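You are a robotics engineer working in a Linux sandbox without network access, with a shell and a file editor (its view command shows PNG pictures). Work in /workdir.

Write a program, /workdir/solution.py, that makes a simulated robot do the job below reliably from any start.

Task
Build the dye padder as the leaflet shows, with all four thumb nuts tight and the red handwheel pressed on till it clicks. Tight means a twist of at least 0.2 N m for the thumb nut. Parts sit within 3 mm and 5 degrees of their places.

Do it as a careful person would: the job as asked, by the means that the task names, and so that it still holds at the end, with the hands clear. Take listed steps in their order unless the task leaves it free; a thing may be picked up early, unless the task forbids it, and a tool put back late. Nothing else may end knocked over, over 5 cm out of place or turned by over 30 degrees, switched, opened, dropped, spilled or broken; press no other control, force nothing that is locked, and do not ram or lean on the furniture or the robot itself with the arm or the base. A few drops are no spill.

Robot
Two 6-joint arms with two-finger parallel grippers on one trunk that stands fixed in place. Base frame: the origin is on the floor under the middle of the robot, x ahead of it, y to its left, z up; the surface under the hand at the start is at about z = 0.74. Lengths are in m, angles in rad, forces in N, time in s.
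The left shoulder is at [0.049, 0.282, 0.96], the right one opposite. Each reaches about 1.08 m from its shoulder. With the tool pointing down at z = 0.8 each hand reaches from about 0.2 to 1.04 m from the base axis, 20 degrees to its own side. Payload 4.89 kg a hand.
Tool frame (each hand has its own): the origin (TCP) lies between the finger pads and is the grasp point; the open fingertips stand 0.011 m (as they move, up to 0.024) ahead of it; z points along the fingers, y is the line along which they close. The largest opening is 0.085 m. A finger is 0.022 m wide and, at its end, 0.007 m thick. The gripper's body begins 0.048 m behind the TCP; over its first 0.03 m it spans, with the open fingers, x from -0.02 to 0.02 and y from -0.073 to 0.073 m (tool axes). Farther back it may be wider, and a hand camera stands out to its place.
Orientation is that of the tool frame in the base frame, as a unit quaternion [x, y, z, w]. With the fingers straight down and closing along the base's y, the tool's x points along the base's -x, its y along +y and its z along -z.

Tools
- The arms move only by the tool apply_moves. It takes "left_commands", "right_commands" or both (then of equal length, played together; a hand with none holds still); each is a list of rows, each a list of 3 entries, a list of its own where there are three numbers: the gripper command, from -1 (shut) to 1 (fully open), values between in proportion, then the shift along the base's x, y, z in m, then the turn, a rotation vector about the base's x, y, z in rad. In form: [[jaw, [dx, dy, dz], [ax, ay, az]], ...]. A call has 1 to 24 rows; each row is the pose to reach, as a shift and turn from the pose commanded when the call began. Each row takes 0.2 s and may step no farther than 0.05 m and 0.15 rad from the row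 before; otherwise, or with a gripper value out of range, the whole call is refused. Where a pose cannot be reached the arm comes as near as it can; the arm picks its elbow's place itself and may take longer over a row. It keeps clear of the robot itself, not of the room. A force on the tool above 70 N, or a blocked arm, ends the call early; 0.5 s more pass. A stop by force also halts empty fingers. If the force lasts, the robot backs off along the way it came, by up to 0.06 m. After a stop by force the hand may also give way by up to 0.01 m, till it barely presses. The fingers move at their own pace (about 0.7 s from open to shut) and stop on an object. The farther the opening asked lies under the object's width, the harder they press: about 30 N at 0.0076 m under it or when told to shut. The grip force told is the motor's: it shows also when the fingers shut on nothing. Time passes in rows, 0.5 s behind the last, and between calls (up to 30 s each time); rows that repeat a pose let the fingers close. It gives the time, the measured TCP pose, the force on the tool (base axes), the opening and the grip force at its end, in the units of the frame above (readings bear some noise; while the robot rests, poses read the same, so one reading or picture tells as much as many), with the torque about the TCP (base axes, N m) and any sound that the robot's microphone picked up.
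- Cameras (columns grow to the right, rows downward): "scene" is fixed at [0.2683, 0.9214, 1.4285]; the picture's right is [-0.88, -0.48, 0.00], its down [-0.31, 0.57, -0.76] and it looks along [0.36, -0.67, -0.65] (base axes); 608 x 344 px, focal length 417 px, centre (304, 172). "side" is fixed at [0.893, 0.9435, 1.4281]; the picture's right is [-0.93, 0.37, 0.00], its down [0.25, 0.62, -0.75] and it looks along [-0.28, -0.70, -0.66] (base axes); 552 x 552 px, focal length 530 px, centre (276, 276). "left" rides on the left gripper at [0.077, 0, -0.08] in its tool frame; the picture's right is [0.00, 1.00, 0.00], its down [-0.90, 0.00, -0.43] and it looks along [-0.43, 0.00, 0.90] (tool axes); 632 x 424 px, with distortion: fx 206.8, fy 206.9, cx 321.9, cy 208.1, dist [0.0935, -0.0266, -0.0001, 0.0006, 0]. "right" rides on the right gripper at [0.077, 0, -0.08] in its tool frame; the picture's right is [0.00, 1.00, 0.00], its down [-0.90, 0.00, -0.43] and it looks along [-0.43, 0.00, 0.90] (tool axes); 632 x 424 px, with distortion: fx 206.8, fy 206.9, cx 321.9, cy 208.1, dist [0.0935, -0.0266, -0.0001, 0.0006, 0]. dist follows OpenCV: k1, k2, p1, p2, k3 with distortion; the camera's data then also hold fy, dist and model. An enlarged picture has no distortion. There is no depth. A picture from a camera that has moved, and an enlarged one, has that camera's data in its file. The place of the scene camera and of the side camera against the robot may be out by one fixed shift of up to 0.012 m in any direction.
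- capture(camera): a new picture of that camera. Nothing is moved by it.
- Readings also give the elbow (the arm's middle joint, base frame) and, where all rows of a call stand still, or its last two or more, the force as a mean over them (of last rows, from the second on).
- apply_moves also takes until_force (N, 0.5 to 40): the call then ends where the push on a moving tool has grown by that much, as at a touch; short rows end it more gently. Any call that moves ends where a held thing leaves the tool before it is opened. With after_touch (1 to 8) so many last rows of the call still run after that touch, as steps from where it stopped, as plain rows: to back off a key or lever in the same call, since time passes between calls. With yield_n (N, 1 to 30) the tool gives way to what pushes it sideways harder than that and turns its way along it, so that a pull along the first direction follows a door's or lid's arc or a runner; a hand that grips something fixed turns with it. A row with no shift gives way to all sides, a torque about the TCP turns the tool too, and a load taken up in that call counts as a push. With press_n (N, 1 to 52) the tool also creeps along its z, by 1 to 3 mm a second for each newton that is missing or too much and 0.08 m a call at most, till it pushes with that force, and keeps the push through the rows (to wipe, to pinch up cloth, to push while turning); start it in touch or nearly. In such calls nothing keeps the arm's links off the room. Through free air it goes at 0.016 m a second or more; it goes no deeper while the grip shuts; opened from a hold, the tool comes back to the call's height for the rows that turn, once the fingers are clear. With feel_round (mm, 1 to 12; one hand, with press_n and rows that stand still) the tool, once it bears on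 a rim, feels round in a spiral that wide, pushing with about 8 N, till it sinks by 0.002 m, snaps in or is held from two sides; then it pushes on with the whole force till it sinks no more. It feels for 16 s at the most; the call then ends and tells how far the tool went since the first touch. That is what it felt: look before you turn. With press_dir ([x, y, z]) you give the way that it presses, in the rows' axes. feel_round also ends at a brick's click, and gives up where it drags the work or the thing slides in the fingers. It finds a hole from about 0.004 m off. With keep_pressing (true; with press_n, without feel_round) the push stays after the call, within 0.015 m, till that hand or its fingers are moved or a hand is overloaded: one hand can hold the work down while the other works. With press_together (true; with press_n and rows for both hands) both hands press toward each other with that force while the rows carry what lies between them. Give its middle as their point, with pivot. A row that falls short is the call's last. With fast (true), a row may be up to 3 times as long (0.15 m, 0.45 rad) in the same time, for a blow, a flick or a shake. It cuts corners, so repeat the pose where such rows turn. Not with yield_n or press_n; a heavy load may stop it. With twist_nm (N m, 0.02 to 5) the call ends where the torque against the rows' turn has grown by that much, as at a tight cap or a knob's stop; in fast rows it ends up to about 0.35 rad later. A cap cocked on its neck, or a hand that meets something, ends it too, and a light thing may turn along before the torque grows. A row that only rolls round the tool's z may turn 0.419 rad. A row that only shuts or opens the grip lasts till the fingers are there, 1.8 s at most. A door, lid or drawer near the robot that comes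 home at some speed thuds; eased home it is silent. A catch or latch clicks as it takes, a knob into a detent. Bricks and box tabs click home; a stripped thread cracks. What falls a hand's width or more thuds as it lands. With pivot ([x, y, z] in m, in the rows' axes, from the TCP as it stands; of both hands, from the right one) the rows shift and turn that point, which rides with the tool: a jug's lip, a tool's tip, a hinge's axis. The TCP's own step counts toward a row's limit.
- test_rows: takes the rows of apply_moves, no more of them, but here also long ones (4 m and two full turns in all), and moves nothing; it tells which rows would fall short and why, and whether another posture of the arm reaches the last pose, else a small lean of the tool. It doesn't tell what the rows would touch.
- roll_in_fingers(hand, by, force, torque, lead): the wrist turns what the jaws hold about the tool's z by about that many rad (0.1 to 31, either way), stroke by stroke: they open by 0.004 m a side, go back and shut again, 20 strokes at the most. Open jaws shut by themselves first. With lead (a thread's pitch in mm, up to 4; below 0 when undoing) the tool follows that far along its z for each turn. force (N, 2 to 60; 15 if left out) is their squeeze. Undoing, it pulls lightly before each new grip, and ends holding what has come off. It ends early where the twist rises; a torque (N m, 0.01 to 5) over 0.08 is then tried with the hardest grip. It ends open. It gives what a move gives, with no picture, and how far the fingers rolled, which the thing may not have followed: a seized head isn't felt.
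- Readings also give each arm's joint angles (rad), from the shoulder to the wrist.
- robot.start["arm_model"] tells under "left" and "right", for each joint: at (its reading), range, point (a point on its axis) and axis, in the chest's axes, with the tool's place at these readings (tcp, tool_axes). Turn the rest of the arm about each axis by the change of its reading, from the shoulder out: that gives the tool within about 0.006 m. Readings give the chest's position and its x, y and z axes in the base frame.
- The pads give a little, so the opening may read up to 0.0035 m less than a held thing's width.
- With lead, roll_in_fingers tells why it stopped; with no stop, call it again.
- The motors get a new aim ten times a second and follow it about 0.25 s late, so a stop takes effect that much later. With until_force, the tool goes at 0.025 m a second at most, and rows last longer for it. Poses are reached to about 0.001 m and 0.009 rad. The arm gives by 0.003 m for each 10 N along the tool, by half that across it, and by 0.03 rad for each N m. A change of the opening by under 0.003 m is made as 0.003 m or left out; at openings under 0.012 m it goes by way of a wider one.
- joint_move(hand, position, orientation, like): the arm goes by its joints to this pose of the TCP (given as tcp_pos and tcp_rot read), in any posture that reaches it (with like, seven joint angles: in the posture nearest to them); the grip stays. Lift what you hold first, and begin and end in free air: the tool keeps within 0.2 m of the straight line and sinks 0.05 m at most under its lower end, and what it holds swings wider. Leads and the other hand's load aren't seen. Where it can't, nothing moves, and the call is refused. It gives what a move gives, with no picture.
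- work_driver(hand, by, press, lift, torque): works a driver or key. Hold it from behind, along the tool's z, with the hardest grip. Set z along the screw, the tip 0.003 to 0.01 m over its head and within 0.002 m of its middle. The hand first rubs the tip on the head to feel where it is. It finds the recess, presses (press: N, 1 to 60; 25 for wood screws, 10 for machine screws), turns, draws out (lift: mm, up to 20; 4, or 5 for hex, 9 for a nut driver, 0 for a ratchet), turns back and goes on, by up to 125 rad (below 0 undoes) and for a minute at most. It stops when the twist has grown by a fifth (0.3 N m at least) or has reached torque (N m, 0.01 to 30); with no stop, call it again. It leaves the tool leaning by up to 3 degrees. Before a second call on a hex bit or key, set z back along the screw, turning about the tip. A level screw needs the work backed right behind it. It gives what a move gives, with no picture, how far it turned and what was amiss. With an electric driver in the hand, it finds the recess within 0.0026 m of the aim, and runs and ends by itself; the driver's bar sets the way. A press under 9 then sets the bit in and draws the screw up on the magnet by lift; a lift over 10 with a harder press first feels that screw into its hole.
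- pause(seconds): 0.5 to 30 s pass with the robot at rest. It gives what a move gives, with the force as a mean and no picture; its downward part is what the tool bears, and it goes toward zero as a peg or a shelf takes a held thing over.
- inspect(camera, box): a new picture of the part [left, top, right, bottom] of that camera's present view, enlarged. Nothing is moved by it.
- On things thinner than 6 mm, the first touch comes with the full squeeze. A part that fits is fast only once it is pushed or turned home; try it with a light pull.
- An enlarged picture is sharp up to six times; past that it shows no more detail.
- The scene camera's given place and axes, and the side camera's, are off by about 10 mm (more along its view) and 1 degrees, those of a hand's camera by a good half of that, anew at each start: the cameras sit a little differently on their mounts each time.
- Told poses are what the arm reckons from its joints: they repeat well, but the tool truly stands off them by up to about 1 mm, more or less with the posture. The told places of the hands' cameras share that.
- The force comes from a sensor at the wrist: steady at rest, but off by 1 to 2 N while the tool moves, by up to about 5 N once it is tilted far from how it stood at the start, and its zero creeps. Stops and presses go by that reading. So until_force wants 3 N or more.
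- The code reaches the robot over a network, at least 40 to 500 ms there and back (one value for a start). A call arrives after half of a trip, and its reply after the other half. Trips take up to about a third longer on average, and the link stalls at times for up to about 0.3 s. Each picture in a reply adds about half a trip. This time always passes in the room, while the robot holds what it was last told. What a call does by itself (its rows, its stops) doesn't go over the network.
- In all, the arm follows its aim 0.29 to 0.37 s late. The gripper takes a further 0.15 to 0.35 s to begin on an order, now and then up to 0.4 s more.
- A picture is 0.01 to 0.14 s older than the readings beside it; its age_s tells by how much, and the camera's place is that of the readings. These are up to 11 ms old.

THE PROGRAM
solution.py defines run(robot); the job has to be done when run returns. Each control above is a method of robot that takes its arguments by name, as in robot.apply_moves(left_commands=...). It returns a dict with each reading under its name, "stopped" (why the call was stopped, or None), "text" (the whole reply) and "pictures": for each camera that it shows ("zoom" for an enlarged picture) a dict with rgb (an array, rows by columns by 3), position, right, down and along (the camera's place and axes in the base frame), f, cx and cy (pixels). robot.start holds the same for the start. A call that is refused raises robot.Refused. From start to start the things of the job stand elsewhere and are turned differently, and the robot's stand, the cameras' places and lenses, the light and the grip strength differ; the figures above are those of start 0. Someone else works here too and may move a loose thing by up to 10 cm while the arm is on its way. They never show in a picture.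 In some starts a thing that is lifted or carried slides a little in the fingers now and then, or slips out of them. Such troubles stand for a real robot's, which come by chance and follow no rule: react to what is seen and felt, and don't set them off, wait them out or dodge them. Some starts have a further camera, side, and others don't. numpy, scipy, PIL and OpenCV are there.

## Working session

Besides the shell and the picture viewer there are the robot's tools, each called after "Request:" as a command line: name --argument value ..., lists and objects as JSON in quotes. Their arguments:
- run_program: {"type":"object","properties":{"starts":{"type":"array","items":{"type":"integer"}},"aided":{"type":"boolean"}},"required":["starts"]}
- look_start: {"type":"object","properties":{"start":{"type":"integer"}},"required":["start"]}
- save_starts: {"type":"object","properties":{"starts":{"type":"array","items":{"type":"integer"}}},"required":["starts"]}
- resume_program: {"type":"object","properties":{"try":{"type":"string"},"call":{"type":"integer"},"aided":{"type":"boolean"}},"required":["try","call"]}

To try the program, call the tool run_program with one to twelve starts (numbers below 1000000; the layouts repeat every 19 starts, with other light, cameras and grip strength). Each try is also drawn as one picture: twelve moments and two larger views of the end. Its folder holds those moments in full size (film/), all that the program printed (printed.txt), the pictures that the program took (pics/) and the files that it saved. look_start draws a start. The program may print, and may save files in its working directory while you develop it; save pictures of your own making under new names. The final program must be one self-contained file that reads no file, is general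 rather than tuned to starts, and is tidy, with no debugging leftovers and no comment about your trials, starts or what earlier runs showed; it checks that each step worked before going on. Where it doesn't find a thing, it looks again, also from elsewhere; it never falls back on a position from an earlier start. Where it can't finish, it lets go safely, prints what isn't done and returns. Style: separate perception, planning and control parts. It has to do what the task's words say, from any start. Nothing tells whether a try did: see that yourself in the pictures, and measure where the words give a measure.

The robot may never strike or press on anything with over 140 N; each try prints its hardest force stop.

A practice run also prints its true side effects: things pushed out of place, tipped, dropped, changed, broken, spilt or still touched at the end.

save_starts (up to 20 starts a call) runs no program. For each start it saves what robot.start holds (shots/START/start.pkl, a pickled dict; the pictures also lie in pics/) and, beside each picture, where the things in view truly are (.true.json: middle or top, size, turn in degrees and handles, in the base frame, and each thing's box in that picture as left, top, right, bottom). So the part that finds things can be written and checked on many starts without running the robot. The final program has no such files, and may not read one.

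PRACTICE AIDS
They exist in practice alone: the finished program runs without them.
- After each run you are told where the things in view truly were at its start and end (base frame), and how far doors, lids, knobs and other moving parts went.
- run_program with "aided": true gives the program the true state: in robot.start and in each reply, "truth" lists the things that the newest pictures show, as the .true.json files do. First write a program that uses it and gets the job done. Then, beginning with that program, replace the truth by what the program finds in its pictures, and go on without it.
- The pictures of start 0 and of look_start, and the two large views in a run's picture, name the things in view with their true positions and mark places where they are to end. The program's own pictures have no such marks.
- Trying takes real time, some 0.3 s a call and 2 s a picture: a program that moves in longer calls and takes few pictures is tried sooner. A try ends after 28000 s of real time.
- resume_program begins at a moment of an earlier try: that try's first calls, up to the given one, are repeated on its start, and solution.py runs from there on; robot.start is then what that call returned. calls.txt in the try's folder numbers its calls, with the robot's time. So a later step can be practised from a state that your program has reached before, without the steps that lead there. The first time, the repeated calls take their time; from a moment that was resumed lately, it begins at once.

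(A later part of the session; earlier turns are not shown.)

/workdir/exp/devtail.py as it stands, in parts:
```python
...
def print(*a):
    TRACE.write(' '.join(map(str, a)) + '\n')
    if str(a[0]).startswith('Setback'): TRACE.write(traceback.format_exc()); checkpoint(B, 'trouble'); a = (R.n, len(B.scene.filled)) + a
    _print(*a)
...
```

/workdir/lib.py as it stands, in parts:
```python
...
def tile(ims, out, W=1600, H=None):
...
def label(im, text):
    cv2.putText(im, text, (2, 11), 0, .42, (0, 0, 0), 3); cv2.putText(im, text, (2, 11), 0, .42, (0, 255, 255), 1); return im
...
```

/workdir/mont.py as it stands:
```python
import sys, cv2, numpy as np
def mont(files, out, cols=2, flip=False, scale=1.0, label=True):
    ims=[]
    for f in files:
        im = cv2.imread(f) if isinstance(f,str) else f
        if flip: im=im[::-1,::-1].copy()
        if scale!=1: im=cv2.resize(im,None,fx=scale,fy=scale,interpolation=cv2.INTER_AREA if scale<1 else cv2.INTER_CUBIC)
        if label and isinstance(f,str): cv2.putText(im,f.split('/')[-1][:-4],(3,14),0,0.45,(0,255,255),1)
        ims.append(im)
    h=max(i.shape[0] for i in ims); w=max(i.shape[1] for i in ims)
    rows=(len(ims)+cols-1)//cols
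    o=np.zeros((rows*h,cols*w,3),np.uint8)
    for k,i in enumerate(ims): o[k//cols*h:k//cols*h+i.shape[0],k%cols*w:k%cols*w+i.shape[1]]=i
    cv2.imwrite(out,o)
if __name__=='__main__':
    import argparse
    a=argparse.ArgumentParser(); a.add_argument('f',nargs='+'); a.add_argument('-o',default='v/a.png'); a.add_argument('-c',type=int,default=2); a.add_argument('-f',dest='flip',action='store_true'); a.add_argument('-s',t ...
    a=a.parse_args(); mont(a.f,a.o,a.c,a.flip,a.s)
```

View /workdir/v/a.png

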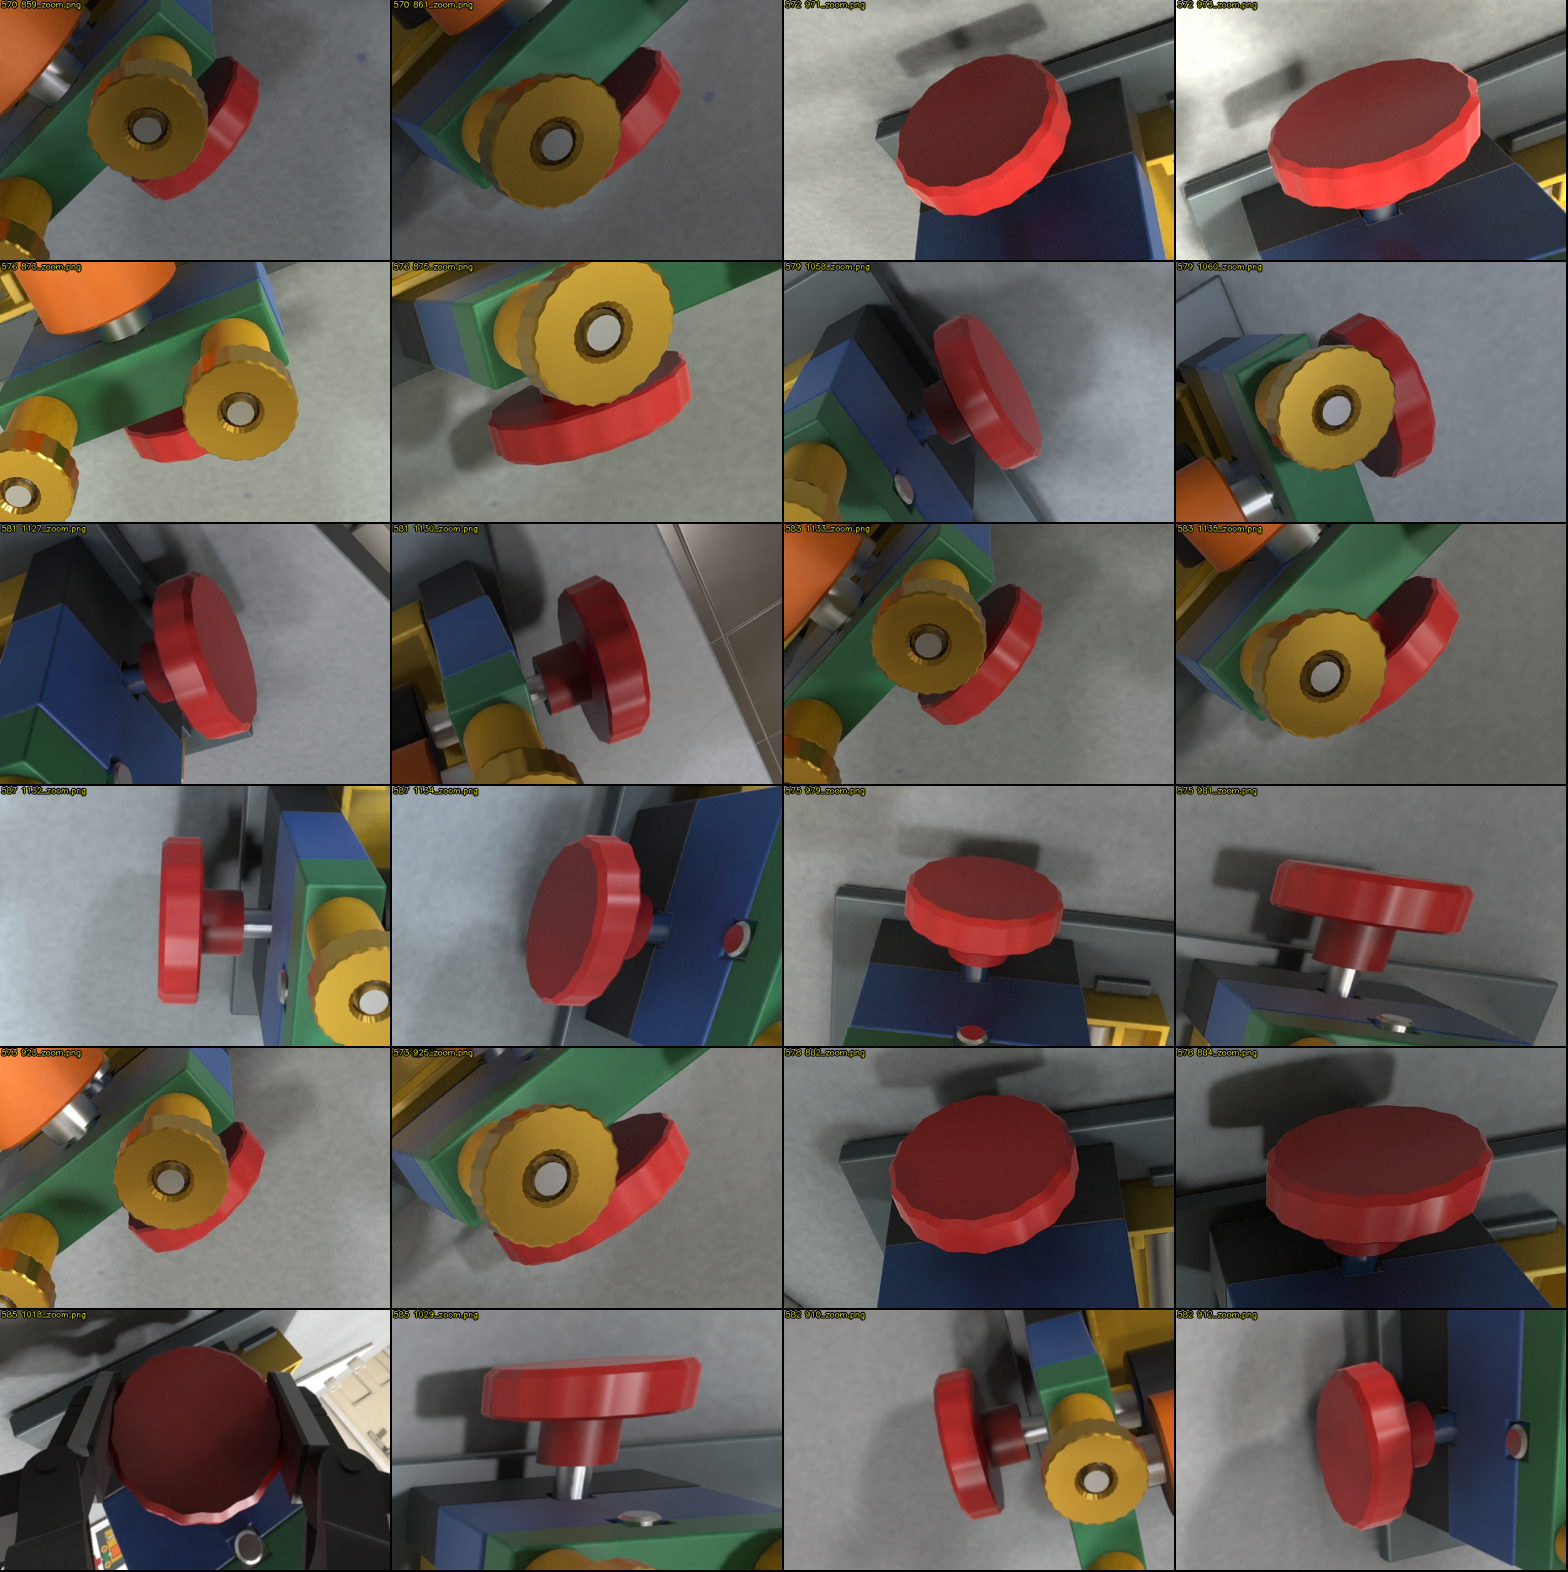

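View /workdir/v/b.png

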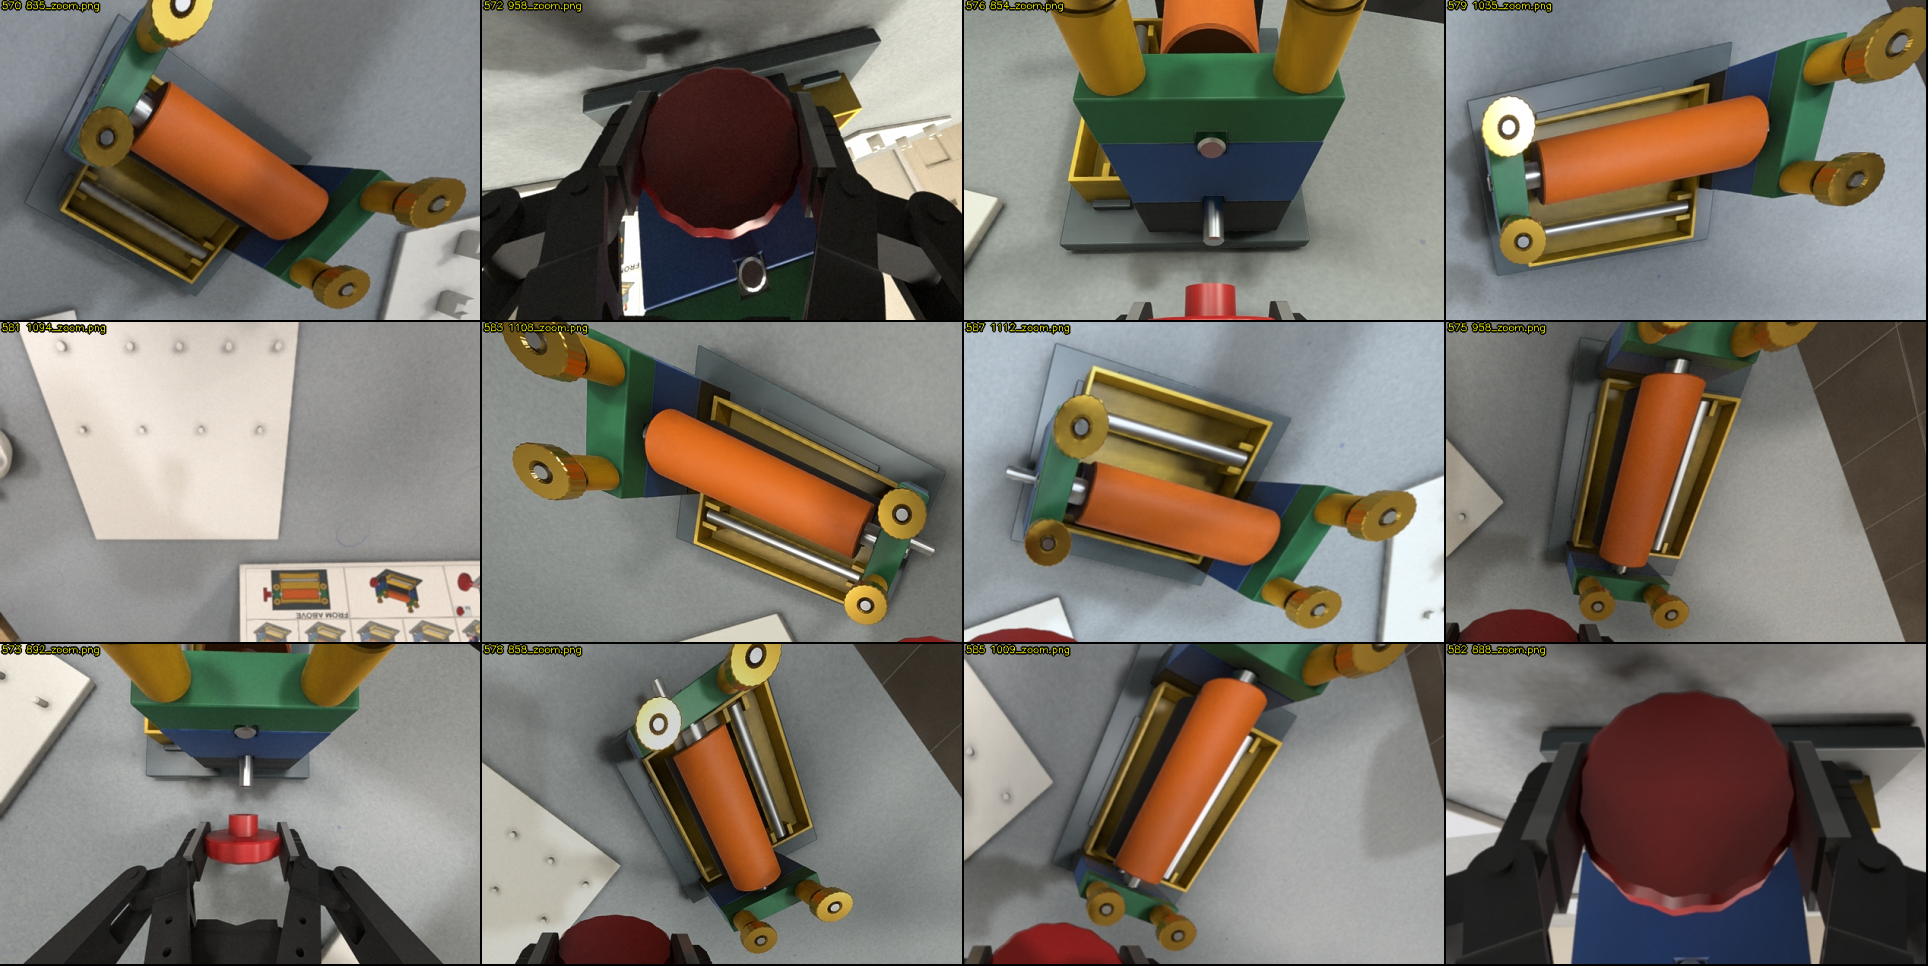

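```bash
cd /workdir && tail -75 runs/031_start581/calls.txt | cut -c1-120 | awk '{printf "%s | ", $0} END {print ""}'; cat runs/031_start581/printed.txt | tail -5; python - <<'E'
import cv2
from lib import tile,label
S=(570, 572, 576, 579, 581, 583, 587, 575, 573, 578, 585, 582)
import glob,re
ims=[]
for s in S:
    f=sorted(glob.glob(f'runs/031_start{s}/film/*.png'))[-1]
    ims.append(label(cv2.imread(f),str(s)))
tile(ims,'v/a.png',W=1950)
E
```

```text
991 2321.7 s inspect | 992 2325.9 s apply_moves | 993 2327.3 s apply_moves | 994 2329.6 s apply_moves | 995 2329.8 s inspect | 996 2331.4 s apply_moves | 997 2331.5 s inspect | 998 2333.2 s apply_moves | 999 2333.3 s inspect | 1000 2334.9 s apply_moves | 1001 2335.1 s inspect | 1002 2336.7 s apply_moves | 1003 2336.8 s inspect | 1004 2338.4 s apply_moves | 1005 2338.6 s inspect | 1006 2340.6 s apply_moves | 1007 2340.7 s inspect | 1008 2342.4 s apply_moves | 1009 2342.5 s inspect | 1010 2344.1 s apply_moves | 1011 2344.3 s inspect | 1012 2345.9 s apply_moves | 1013 2346.0 s inspect | 1014 2347.6 s apply_moves | 1015 2347.8 s inspect | 1016 2349.4 s apply_moves | 1017 2349.5 s inspect | 1018 2351.4 s apply_moves | 1019 2351.5 s inspect | 1020 2353.1 s apply_moves | 1021 2353.3 s inspect | 1022 2354.9 s apply_moves | 1023 2355.0 s inspect | 1024 2356.7 s apply_moves | 1025 2356.8 s inspect | 1026 2358.4 s apply_moves | 1027 2358.5 s inspect | 1028 2360.2 s apply_moves | 1029 2360.3 s inspect | 1030 2371.9 s apply_moves | 1031 2375.1 s apply_moves | 1032 2375.3 s inspect | 1033 2377.1 s apply_moves | 1034 2377.2 s inspect | 1035 2379.1 s apply_moves | 1036 2379.2 s inspect | 1037 2381.8 s apply_moves | 1038 2381.9 s inspect | 1039 2383.6 s apply_moves | 1040 2383.7 s inspect | 1041 2386.2 s apply_moves | 1042 2386.3 s inspect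 | 1043 2390.4 s apply_moves | 1044 2393.9 s apply_moves | 1045 2397.4 s apply_moves | 1046 2399.4 s apply_moves | 1047 2400.6 s apply_moves | 1048 2401.5 s apply_moves | 1049 2402.5 s apply_moves | 1050 2403.4 s apply_moves | 1051 2404.4 s apply_moves | 1052 2405.3 s apply_moves | 1053 2406.3 s apply_moves | 1054 2407.2 s apply_moves | 1055 2408.2 s apply_moves | 1056 2410.4 s apply_moves | 1057 2411.7 s apply_moves | 1058 2413.3 s apply_moves | 1059 2416.7 s apply_moves | 1060 2416.9 s inspect | 1061 2419.3 s apply_moves | 1062 2419.4 s inspect | 1063 2421.9 s apply_moves | 1064 2422.0 s inspect | 1065 2425.8 s apply_moves | 
Setback: the thumb nut is no longer where it was seen.
Setback: the handwheel is stuck.
The padder is built.
```

View /workdir/runs/031_start581/film.png

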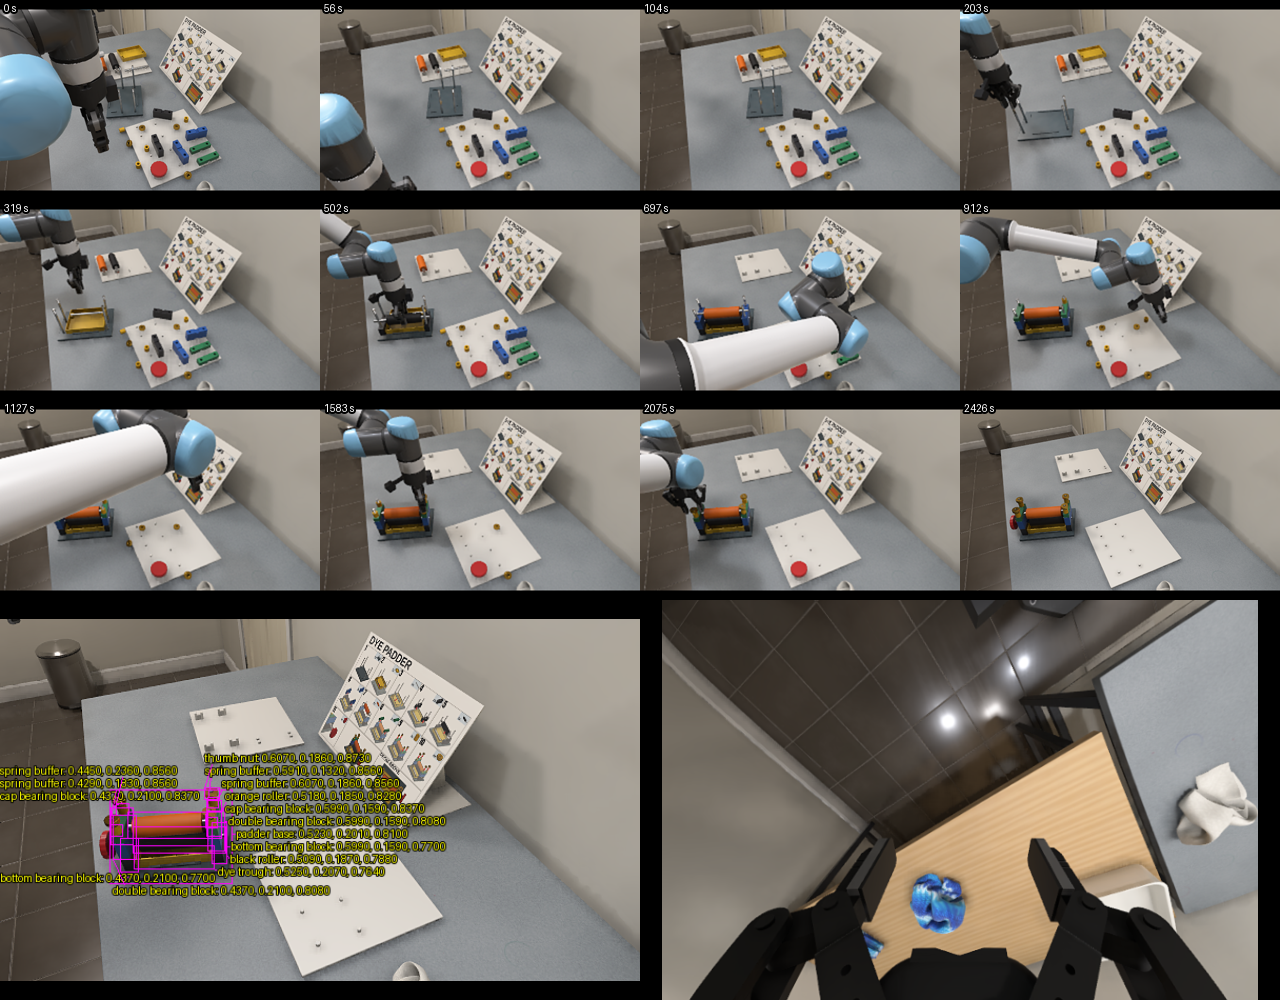

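View /workdir/v/a.png

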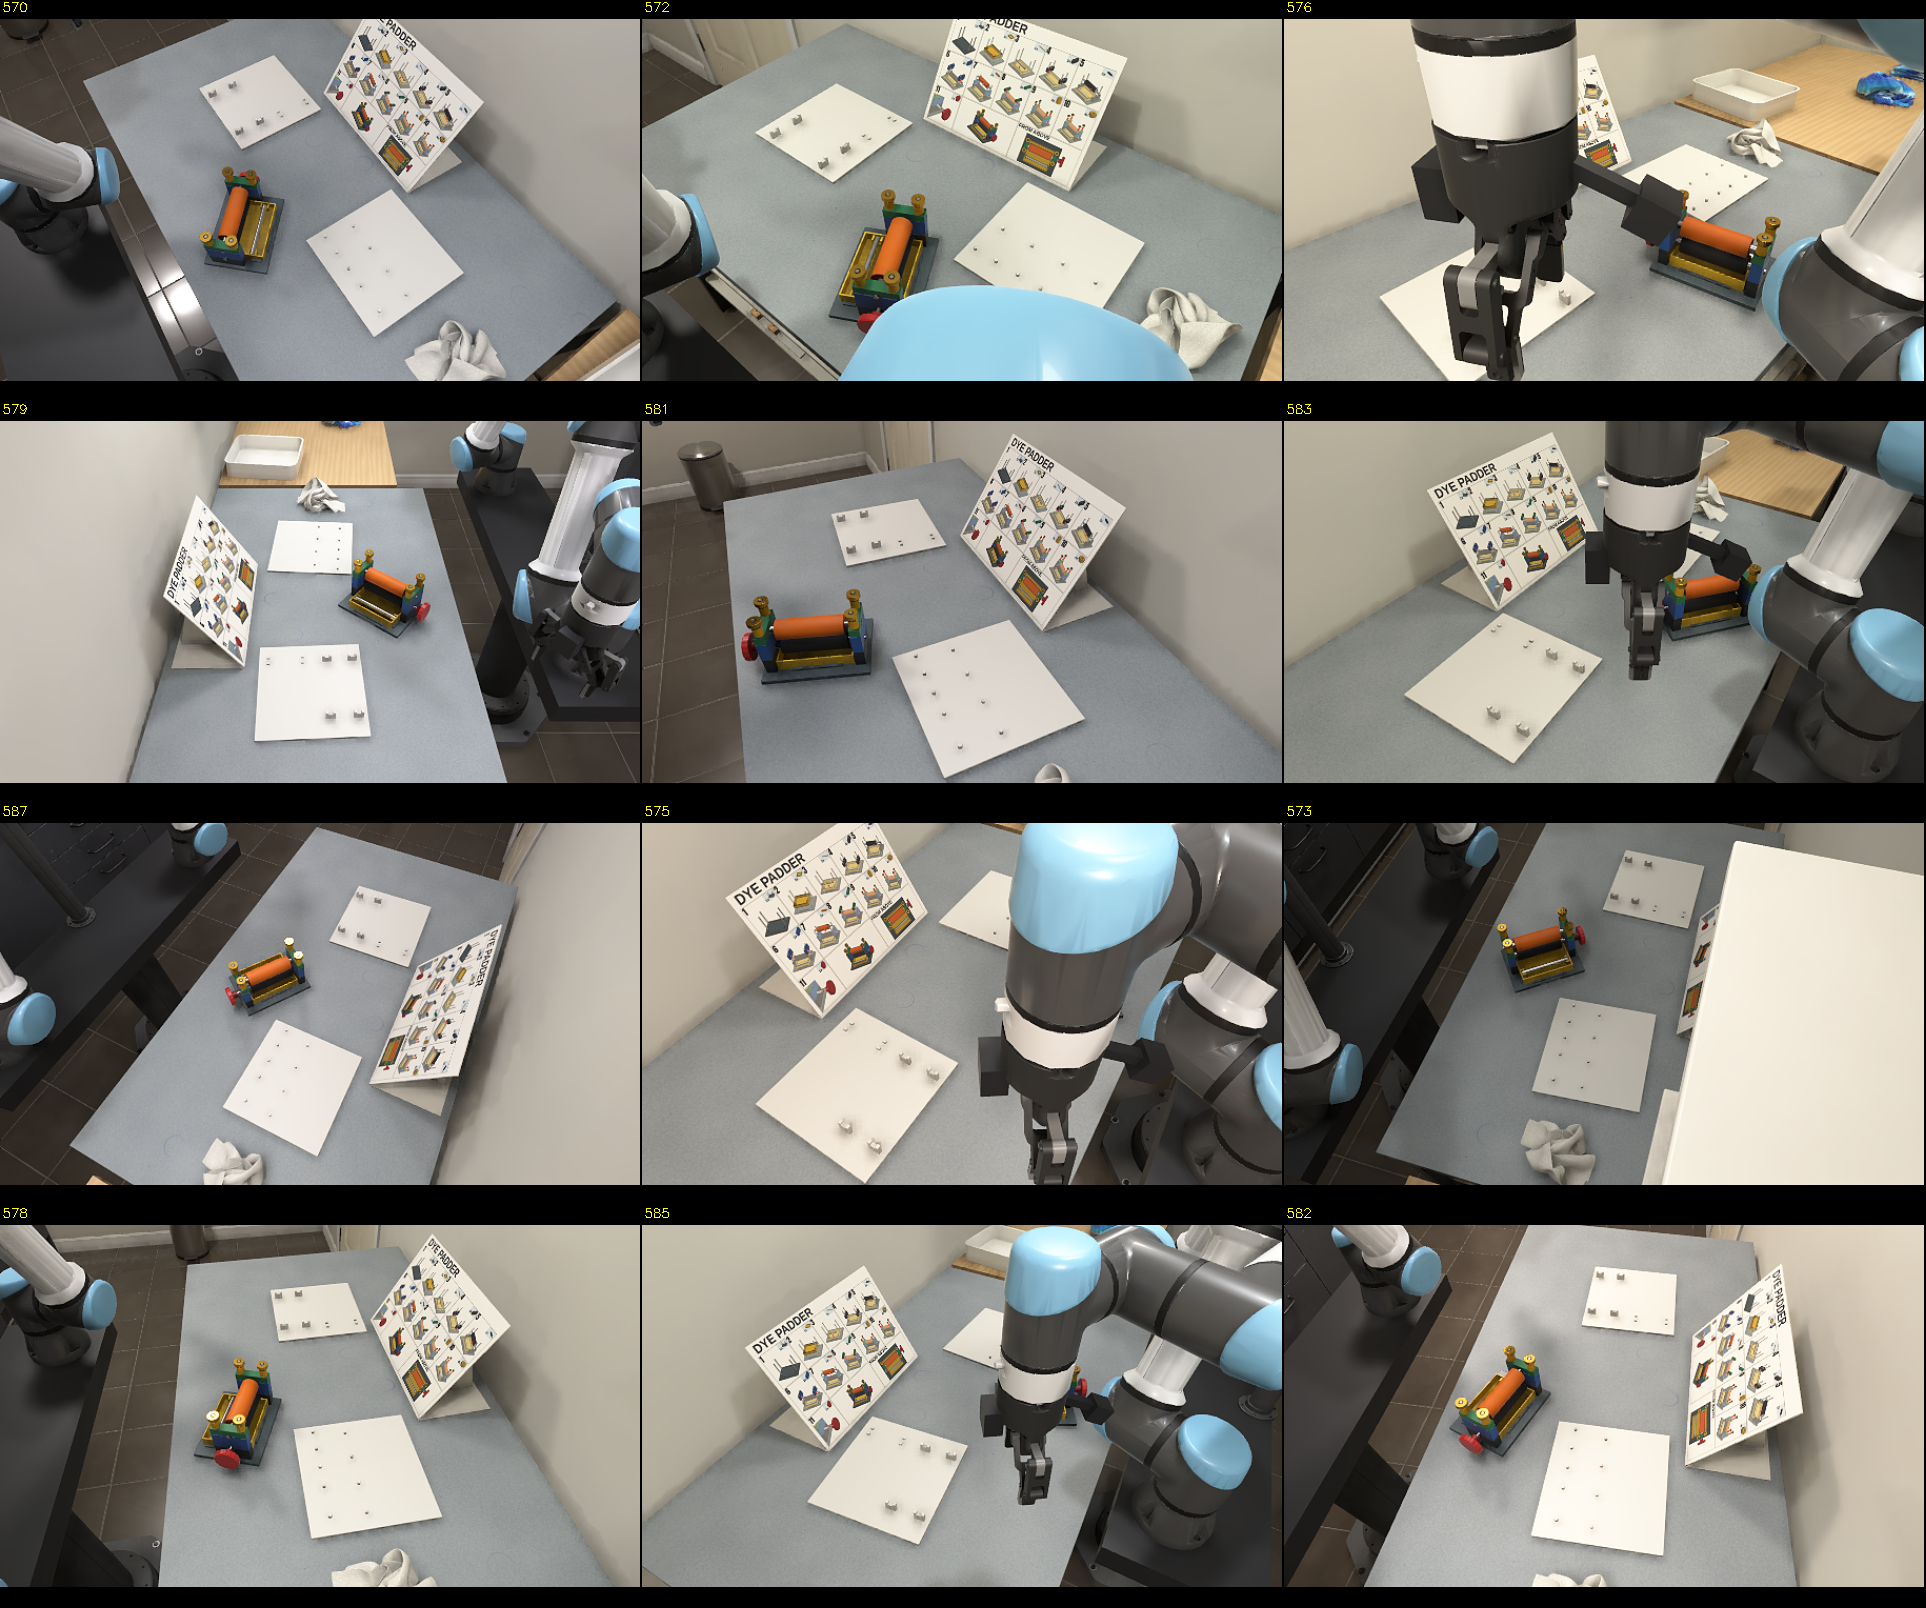

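```bash
cd /workdir && python - <<'E'
import numpy as np
for s in (570, 572, 576, 579, 581, 583, 587, 575, 573, 578, 585, 582):
    L=[l.split() for l in open(f'runs/031_start{s}/calls.txt') if l[0].isdigit()]
    t=np.array([float(l[1]) for l in L]); d=np.diff(t)[-34:]; n=[l[3] for l in L][-34:]
    runs=[];c=0
    for x,k in zip(d,n):
        if k=='apply_moves' and 0.7<x<1.6: c+=1
        else:
            if c>=3: runs.append(c)
            c=0
    print(s,'short-step runs near the end:',runs,'rolls:',sum(l[3]=='roll_in_fingers' for l in L), ' '.join(f'{x:.1f}' if k=='apply_moves' else 'i' for x,k in zip(d[-24:],n[-24:])))
E
cmp solution.py runs/031_start582/solution.py && echo same; grep -n "#" solution.py | grep -v "\-\-\-\-" | cut -c1-140 | head -60
```

```text
570 short-step runs near the end: [5] rolls: 16 i 1.3 1.1 2.4 0.9 1.6 i 4.8 i 1.1 0.9 0.9 1.0 0.9 1.7 1.4 1.3 5.2 i 1.9 i 1.8 i 3.8
572 short-step runs near the end: [6] rolls: 16 i 1.6 1.3 2.5 1.0 2.5 i i 1.6 1.1 1.0 1.1 1.1 1.0 2.0 1.5 1.6 4.0 i 1.8 i 1.8 i 4.5
576 short-step runs near the end: [6] rolls: 16 i i 1.8 1.4 2.7 1.3 2.7 i 1.5 1.3 1.3 1.3 1.3 1.3 2.3 1.6 1.7 3.6 i 2.3 i 2.3 i 4.6
579 short-step runs near the end: [7] rolls: 21 i 1.6 1.5 2.6 1.1 2.7 i 1.4 1.2 1.2 1.2 1.1 1.2 1.2 2.5 1.6 1.5 3.2 i 2.2 i 2.1 i 5.5
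581 short-step runs near the end: [9] rolls: 16 i 4.1 3.5 3.5 2.0 1.2 0.9 1.0 0.9 1.0 0.9 1.0 0.9 1.0 2.2 1.3 1.6 3.4 i 2.4 i 2.5 i 3.8
583 short-step runs near the end: [5] rolls: 16 5.8 1.1 i 1.2 1.1 2.3 0.9 2.3 i 1.0 0.9 0.9 0.9 0.9 2.2 1.2 1.3 5.6 i 1.7 i 1.7 i 3.7
587 short-step runs near the end: [6] rolls: 19 i 4.7 i 1.2 1.1 2.3 2.3 i 1.0 0.9 0.9 0.9 0.9 0.9 1.7 1.3 1.3 5.1 i 1.7 i 1.7 i 5.1
575 short-step runs near the end: [6] rolls: 16 4.5 i 1.3 1.2 2.4 1.0 2.4 i 1.1 1.0 1.0 1.0 1.0 1.0 1.8 1.4 1.4 3.4 i 1.9 i 1.9 i 4.9
573 short-step runs near the end: [5, 5] rolls: 19 1.2 1.0 1.0 1.3 i i 11.2 i i 1.5 1.0 1.1 1.0 1.0 2.2 1.4 1.6 3.3 i 1.9 i 1.9 i 4.0
578 short-step runs near the end: [4] rolls: 18 i 1.5 1.3 2.5 1.1 1.4 i 6.0 1.1 i 1.3 1.1 1.1 1.0 2.4 1.5 1.5 3.6 i 1.9 i 1.8 i 4.6
585 short-step runs near the end: [6] rolls: 16 i 1.8 i 6.0 0.9 i 1.2 1.1 2.3 0.9 2.3 i 1.0 0.9 0.9 0.9 0.9 0.9 2.1 1.3 1.5 5.3 i 4.4
582 short-step runs near the end: [7] rolls: 16 1.2 1.2 2.4 0.9 2.5 i 1.1 1.0 0.9 1.0 0.9 1.0 0.9 2.2 1.4 1.5 6.1 1.2 i 1.9 i 1.8 i 5.0
same
36:# Geometry
129:# Models: shapes and things
240:# Leeways: how far a fit may shift a thing along three axes and turn it about them.
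306:# Models: the robot
371:# Models: the padder's parts
459:# Perception: pictures and the hand cameras' true mounts
563:# Perception: fitting a shape to the edges in pictures
664:# Perception: finding things on the table
1108:# Perception: a part that has fallen on the padder
1174:# Planning: paths and views
1271:# Planning: grasps
1433:# Planning: drawing the base to where both hands reach it
1507:# Control: one hand
1627:# The job
1630:# Views of the bare table for finding a camera's mount: offset of the spot looked at, yaw, distance, slant.
1634:# The parts of a hand camera's view that are enlarged for that and for the survey, in pixels.
1636:# The survey: the camera's x and lean for each row of pictures, its y for each hand, and shifts for further looks.
1640:# Turns that free a part which catches on the posts, and how far from its seat a part may be let go of or fastened.
1655:    # Moving about
1680:    # Looking
1766:    # Handling
grep: warning: stray \ before -
grep: warning: stray \ before -
grep: warning: stray \ before -
```

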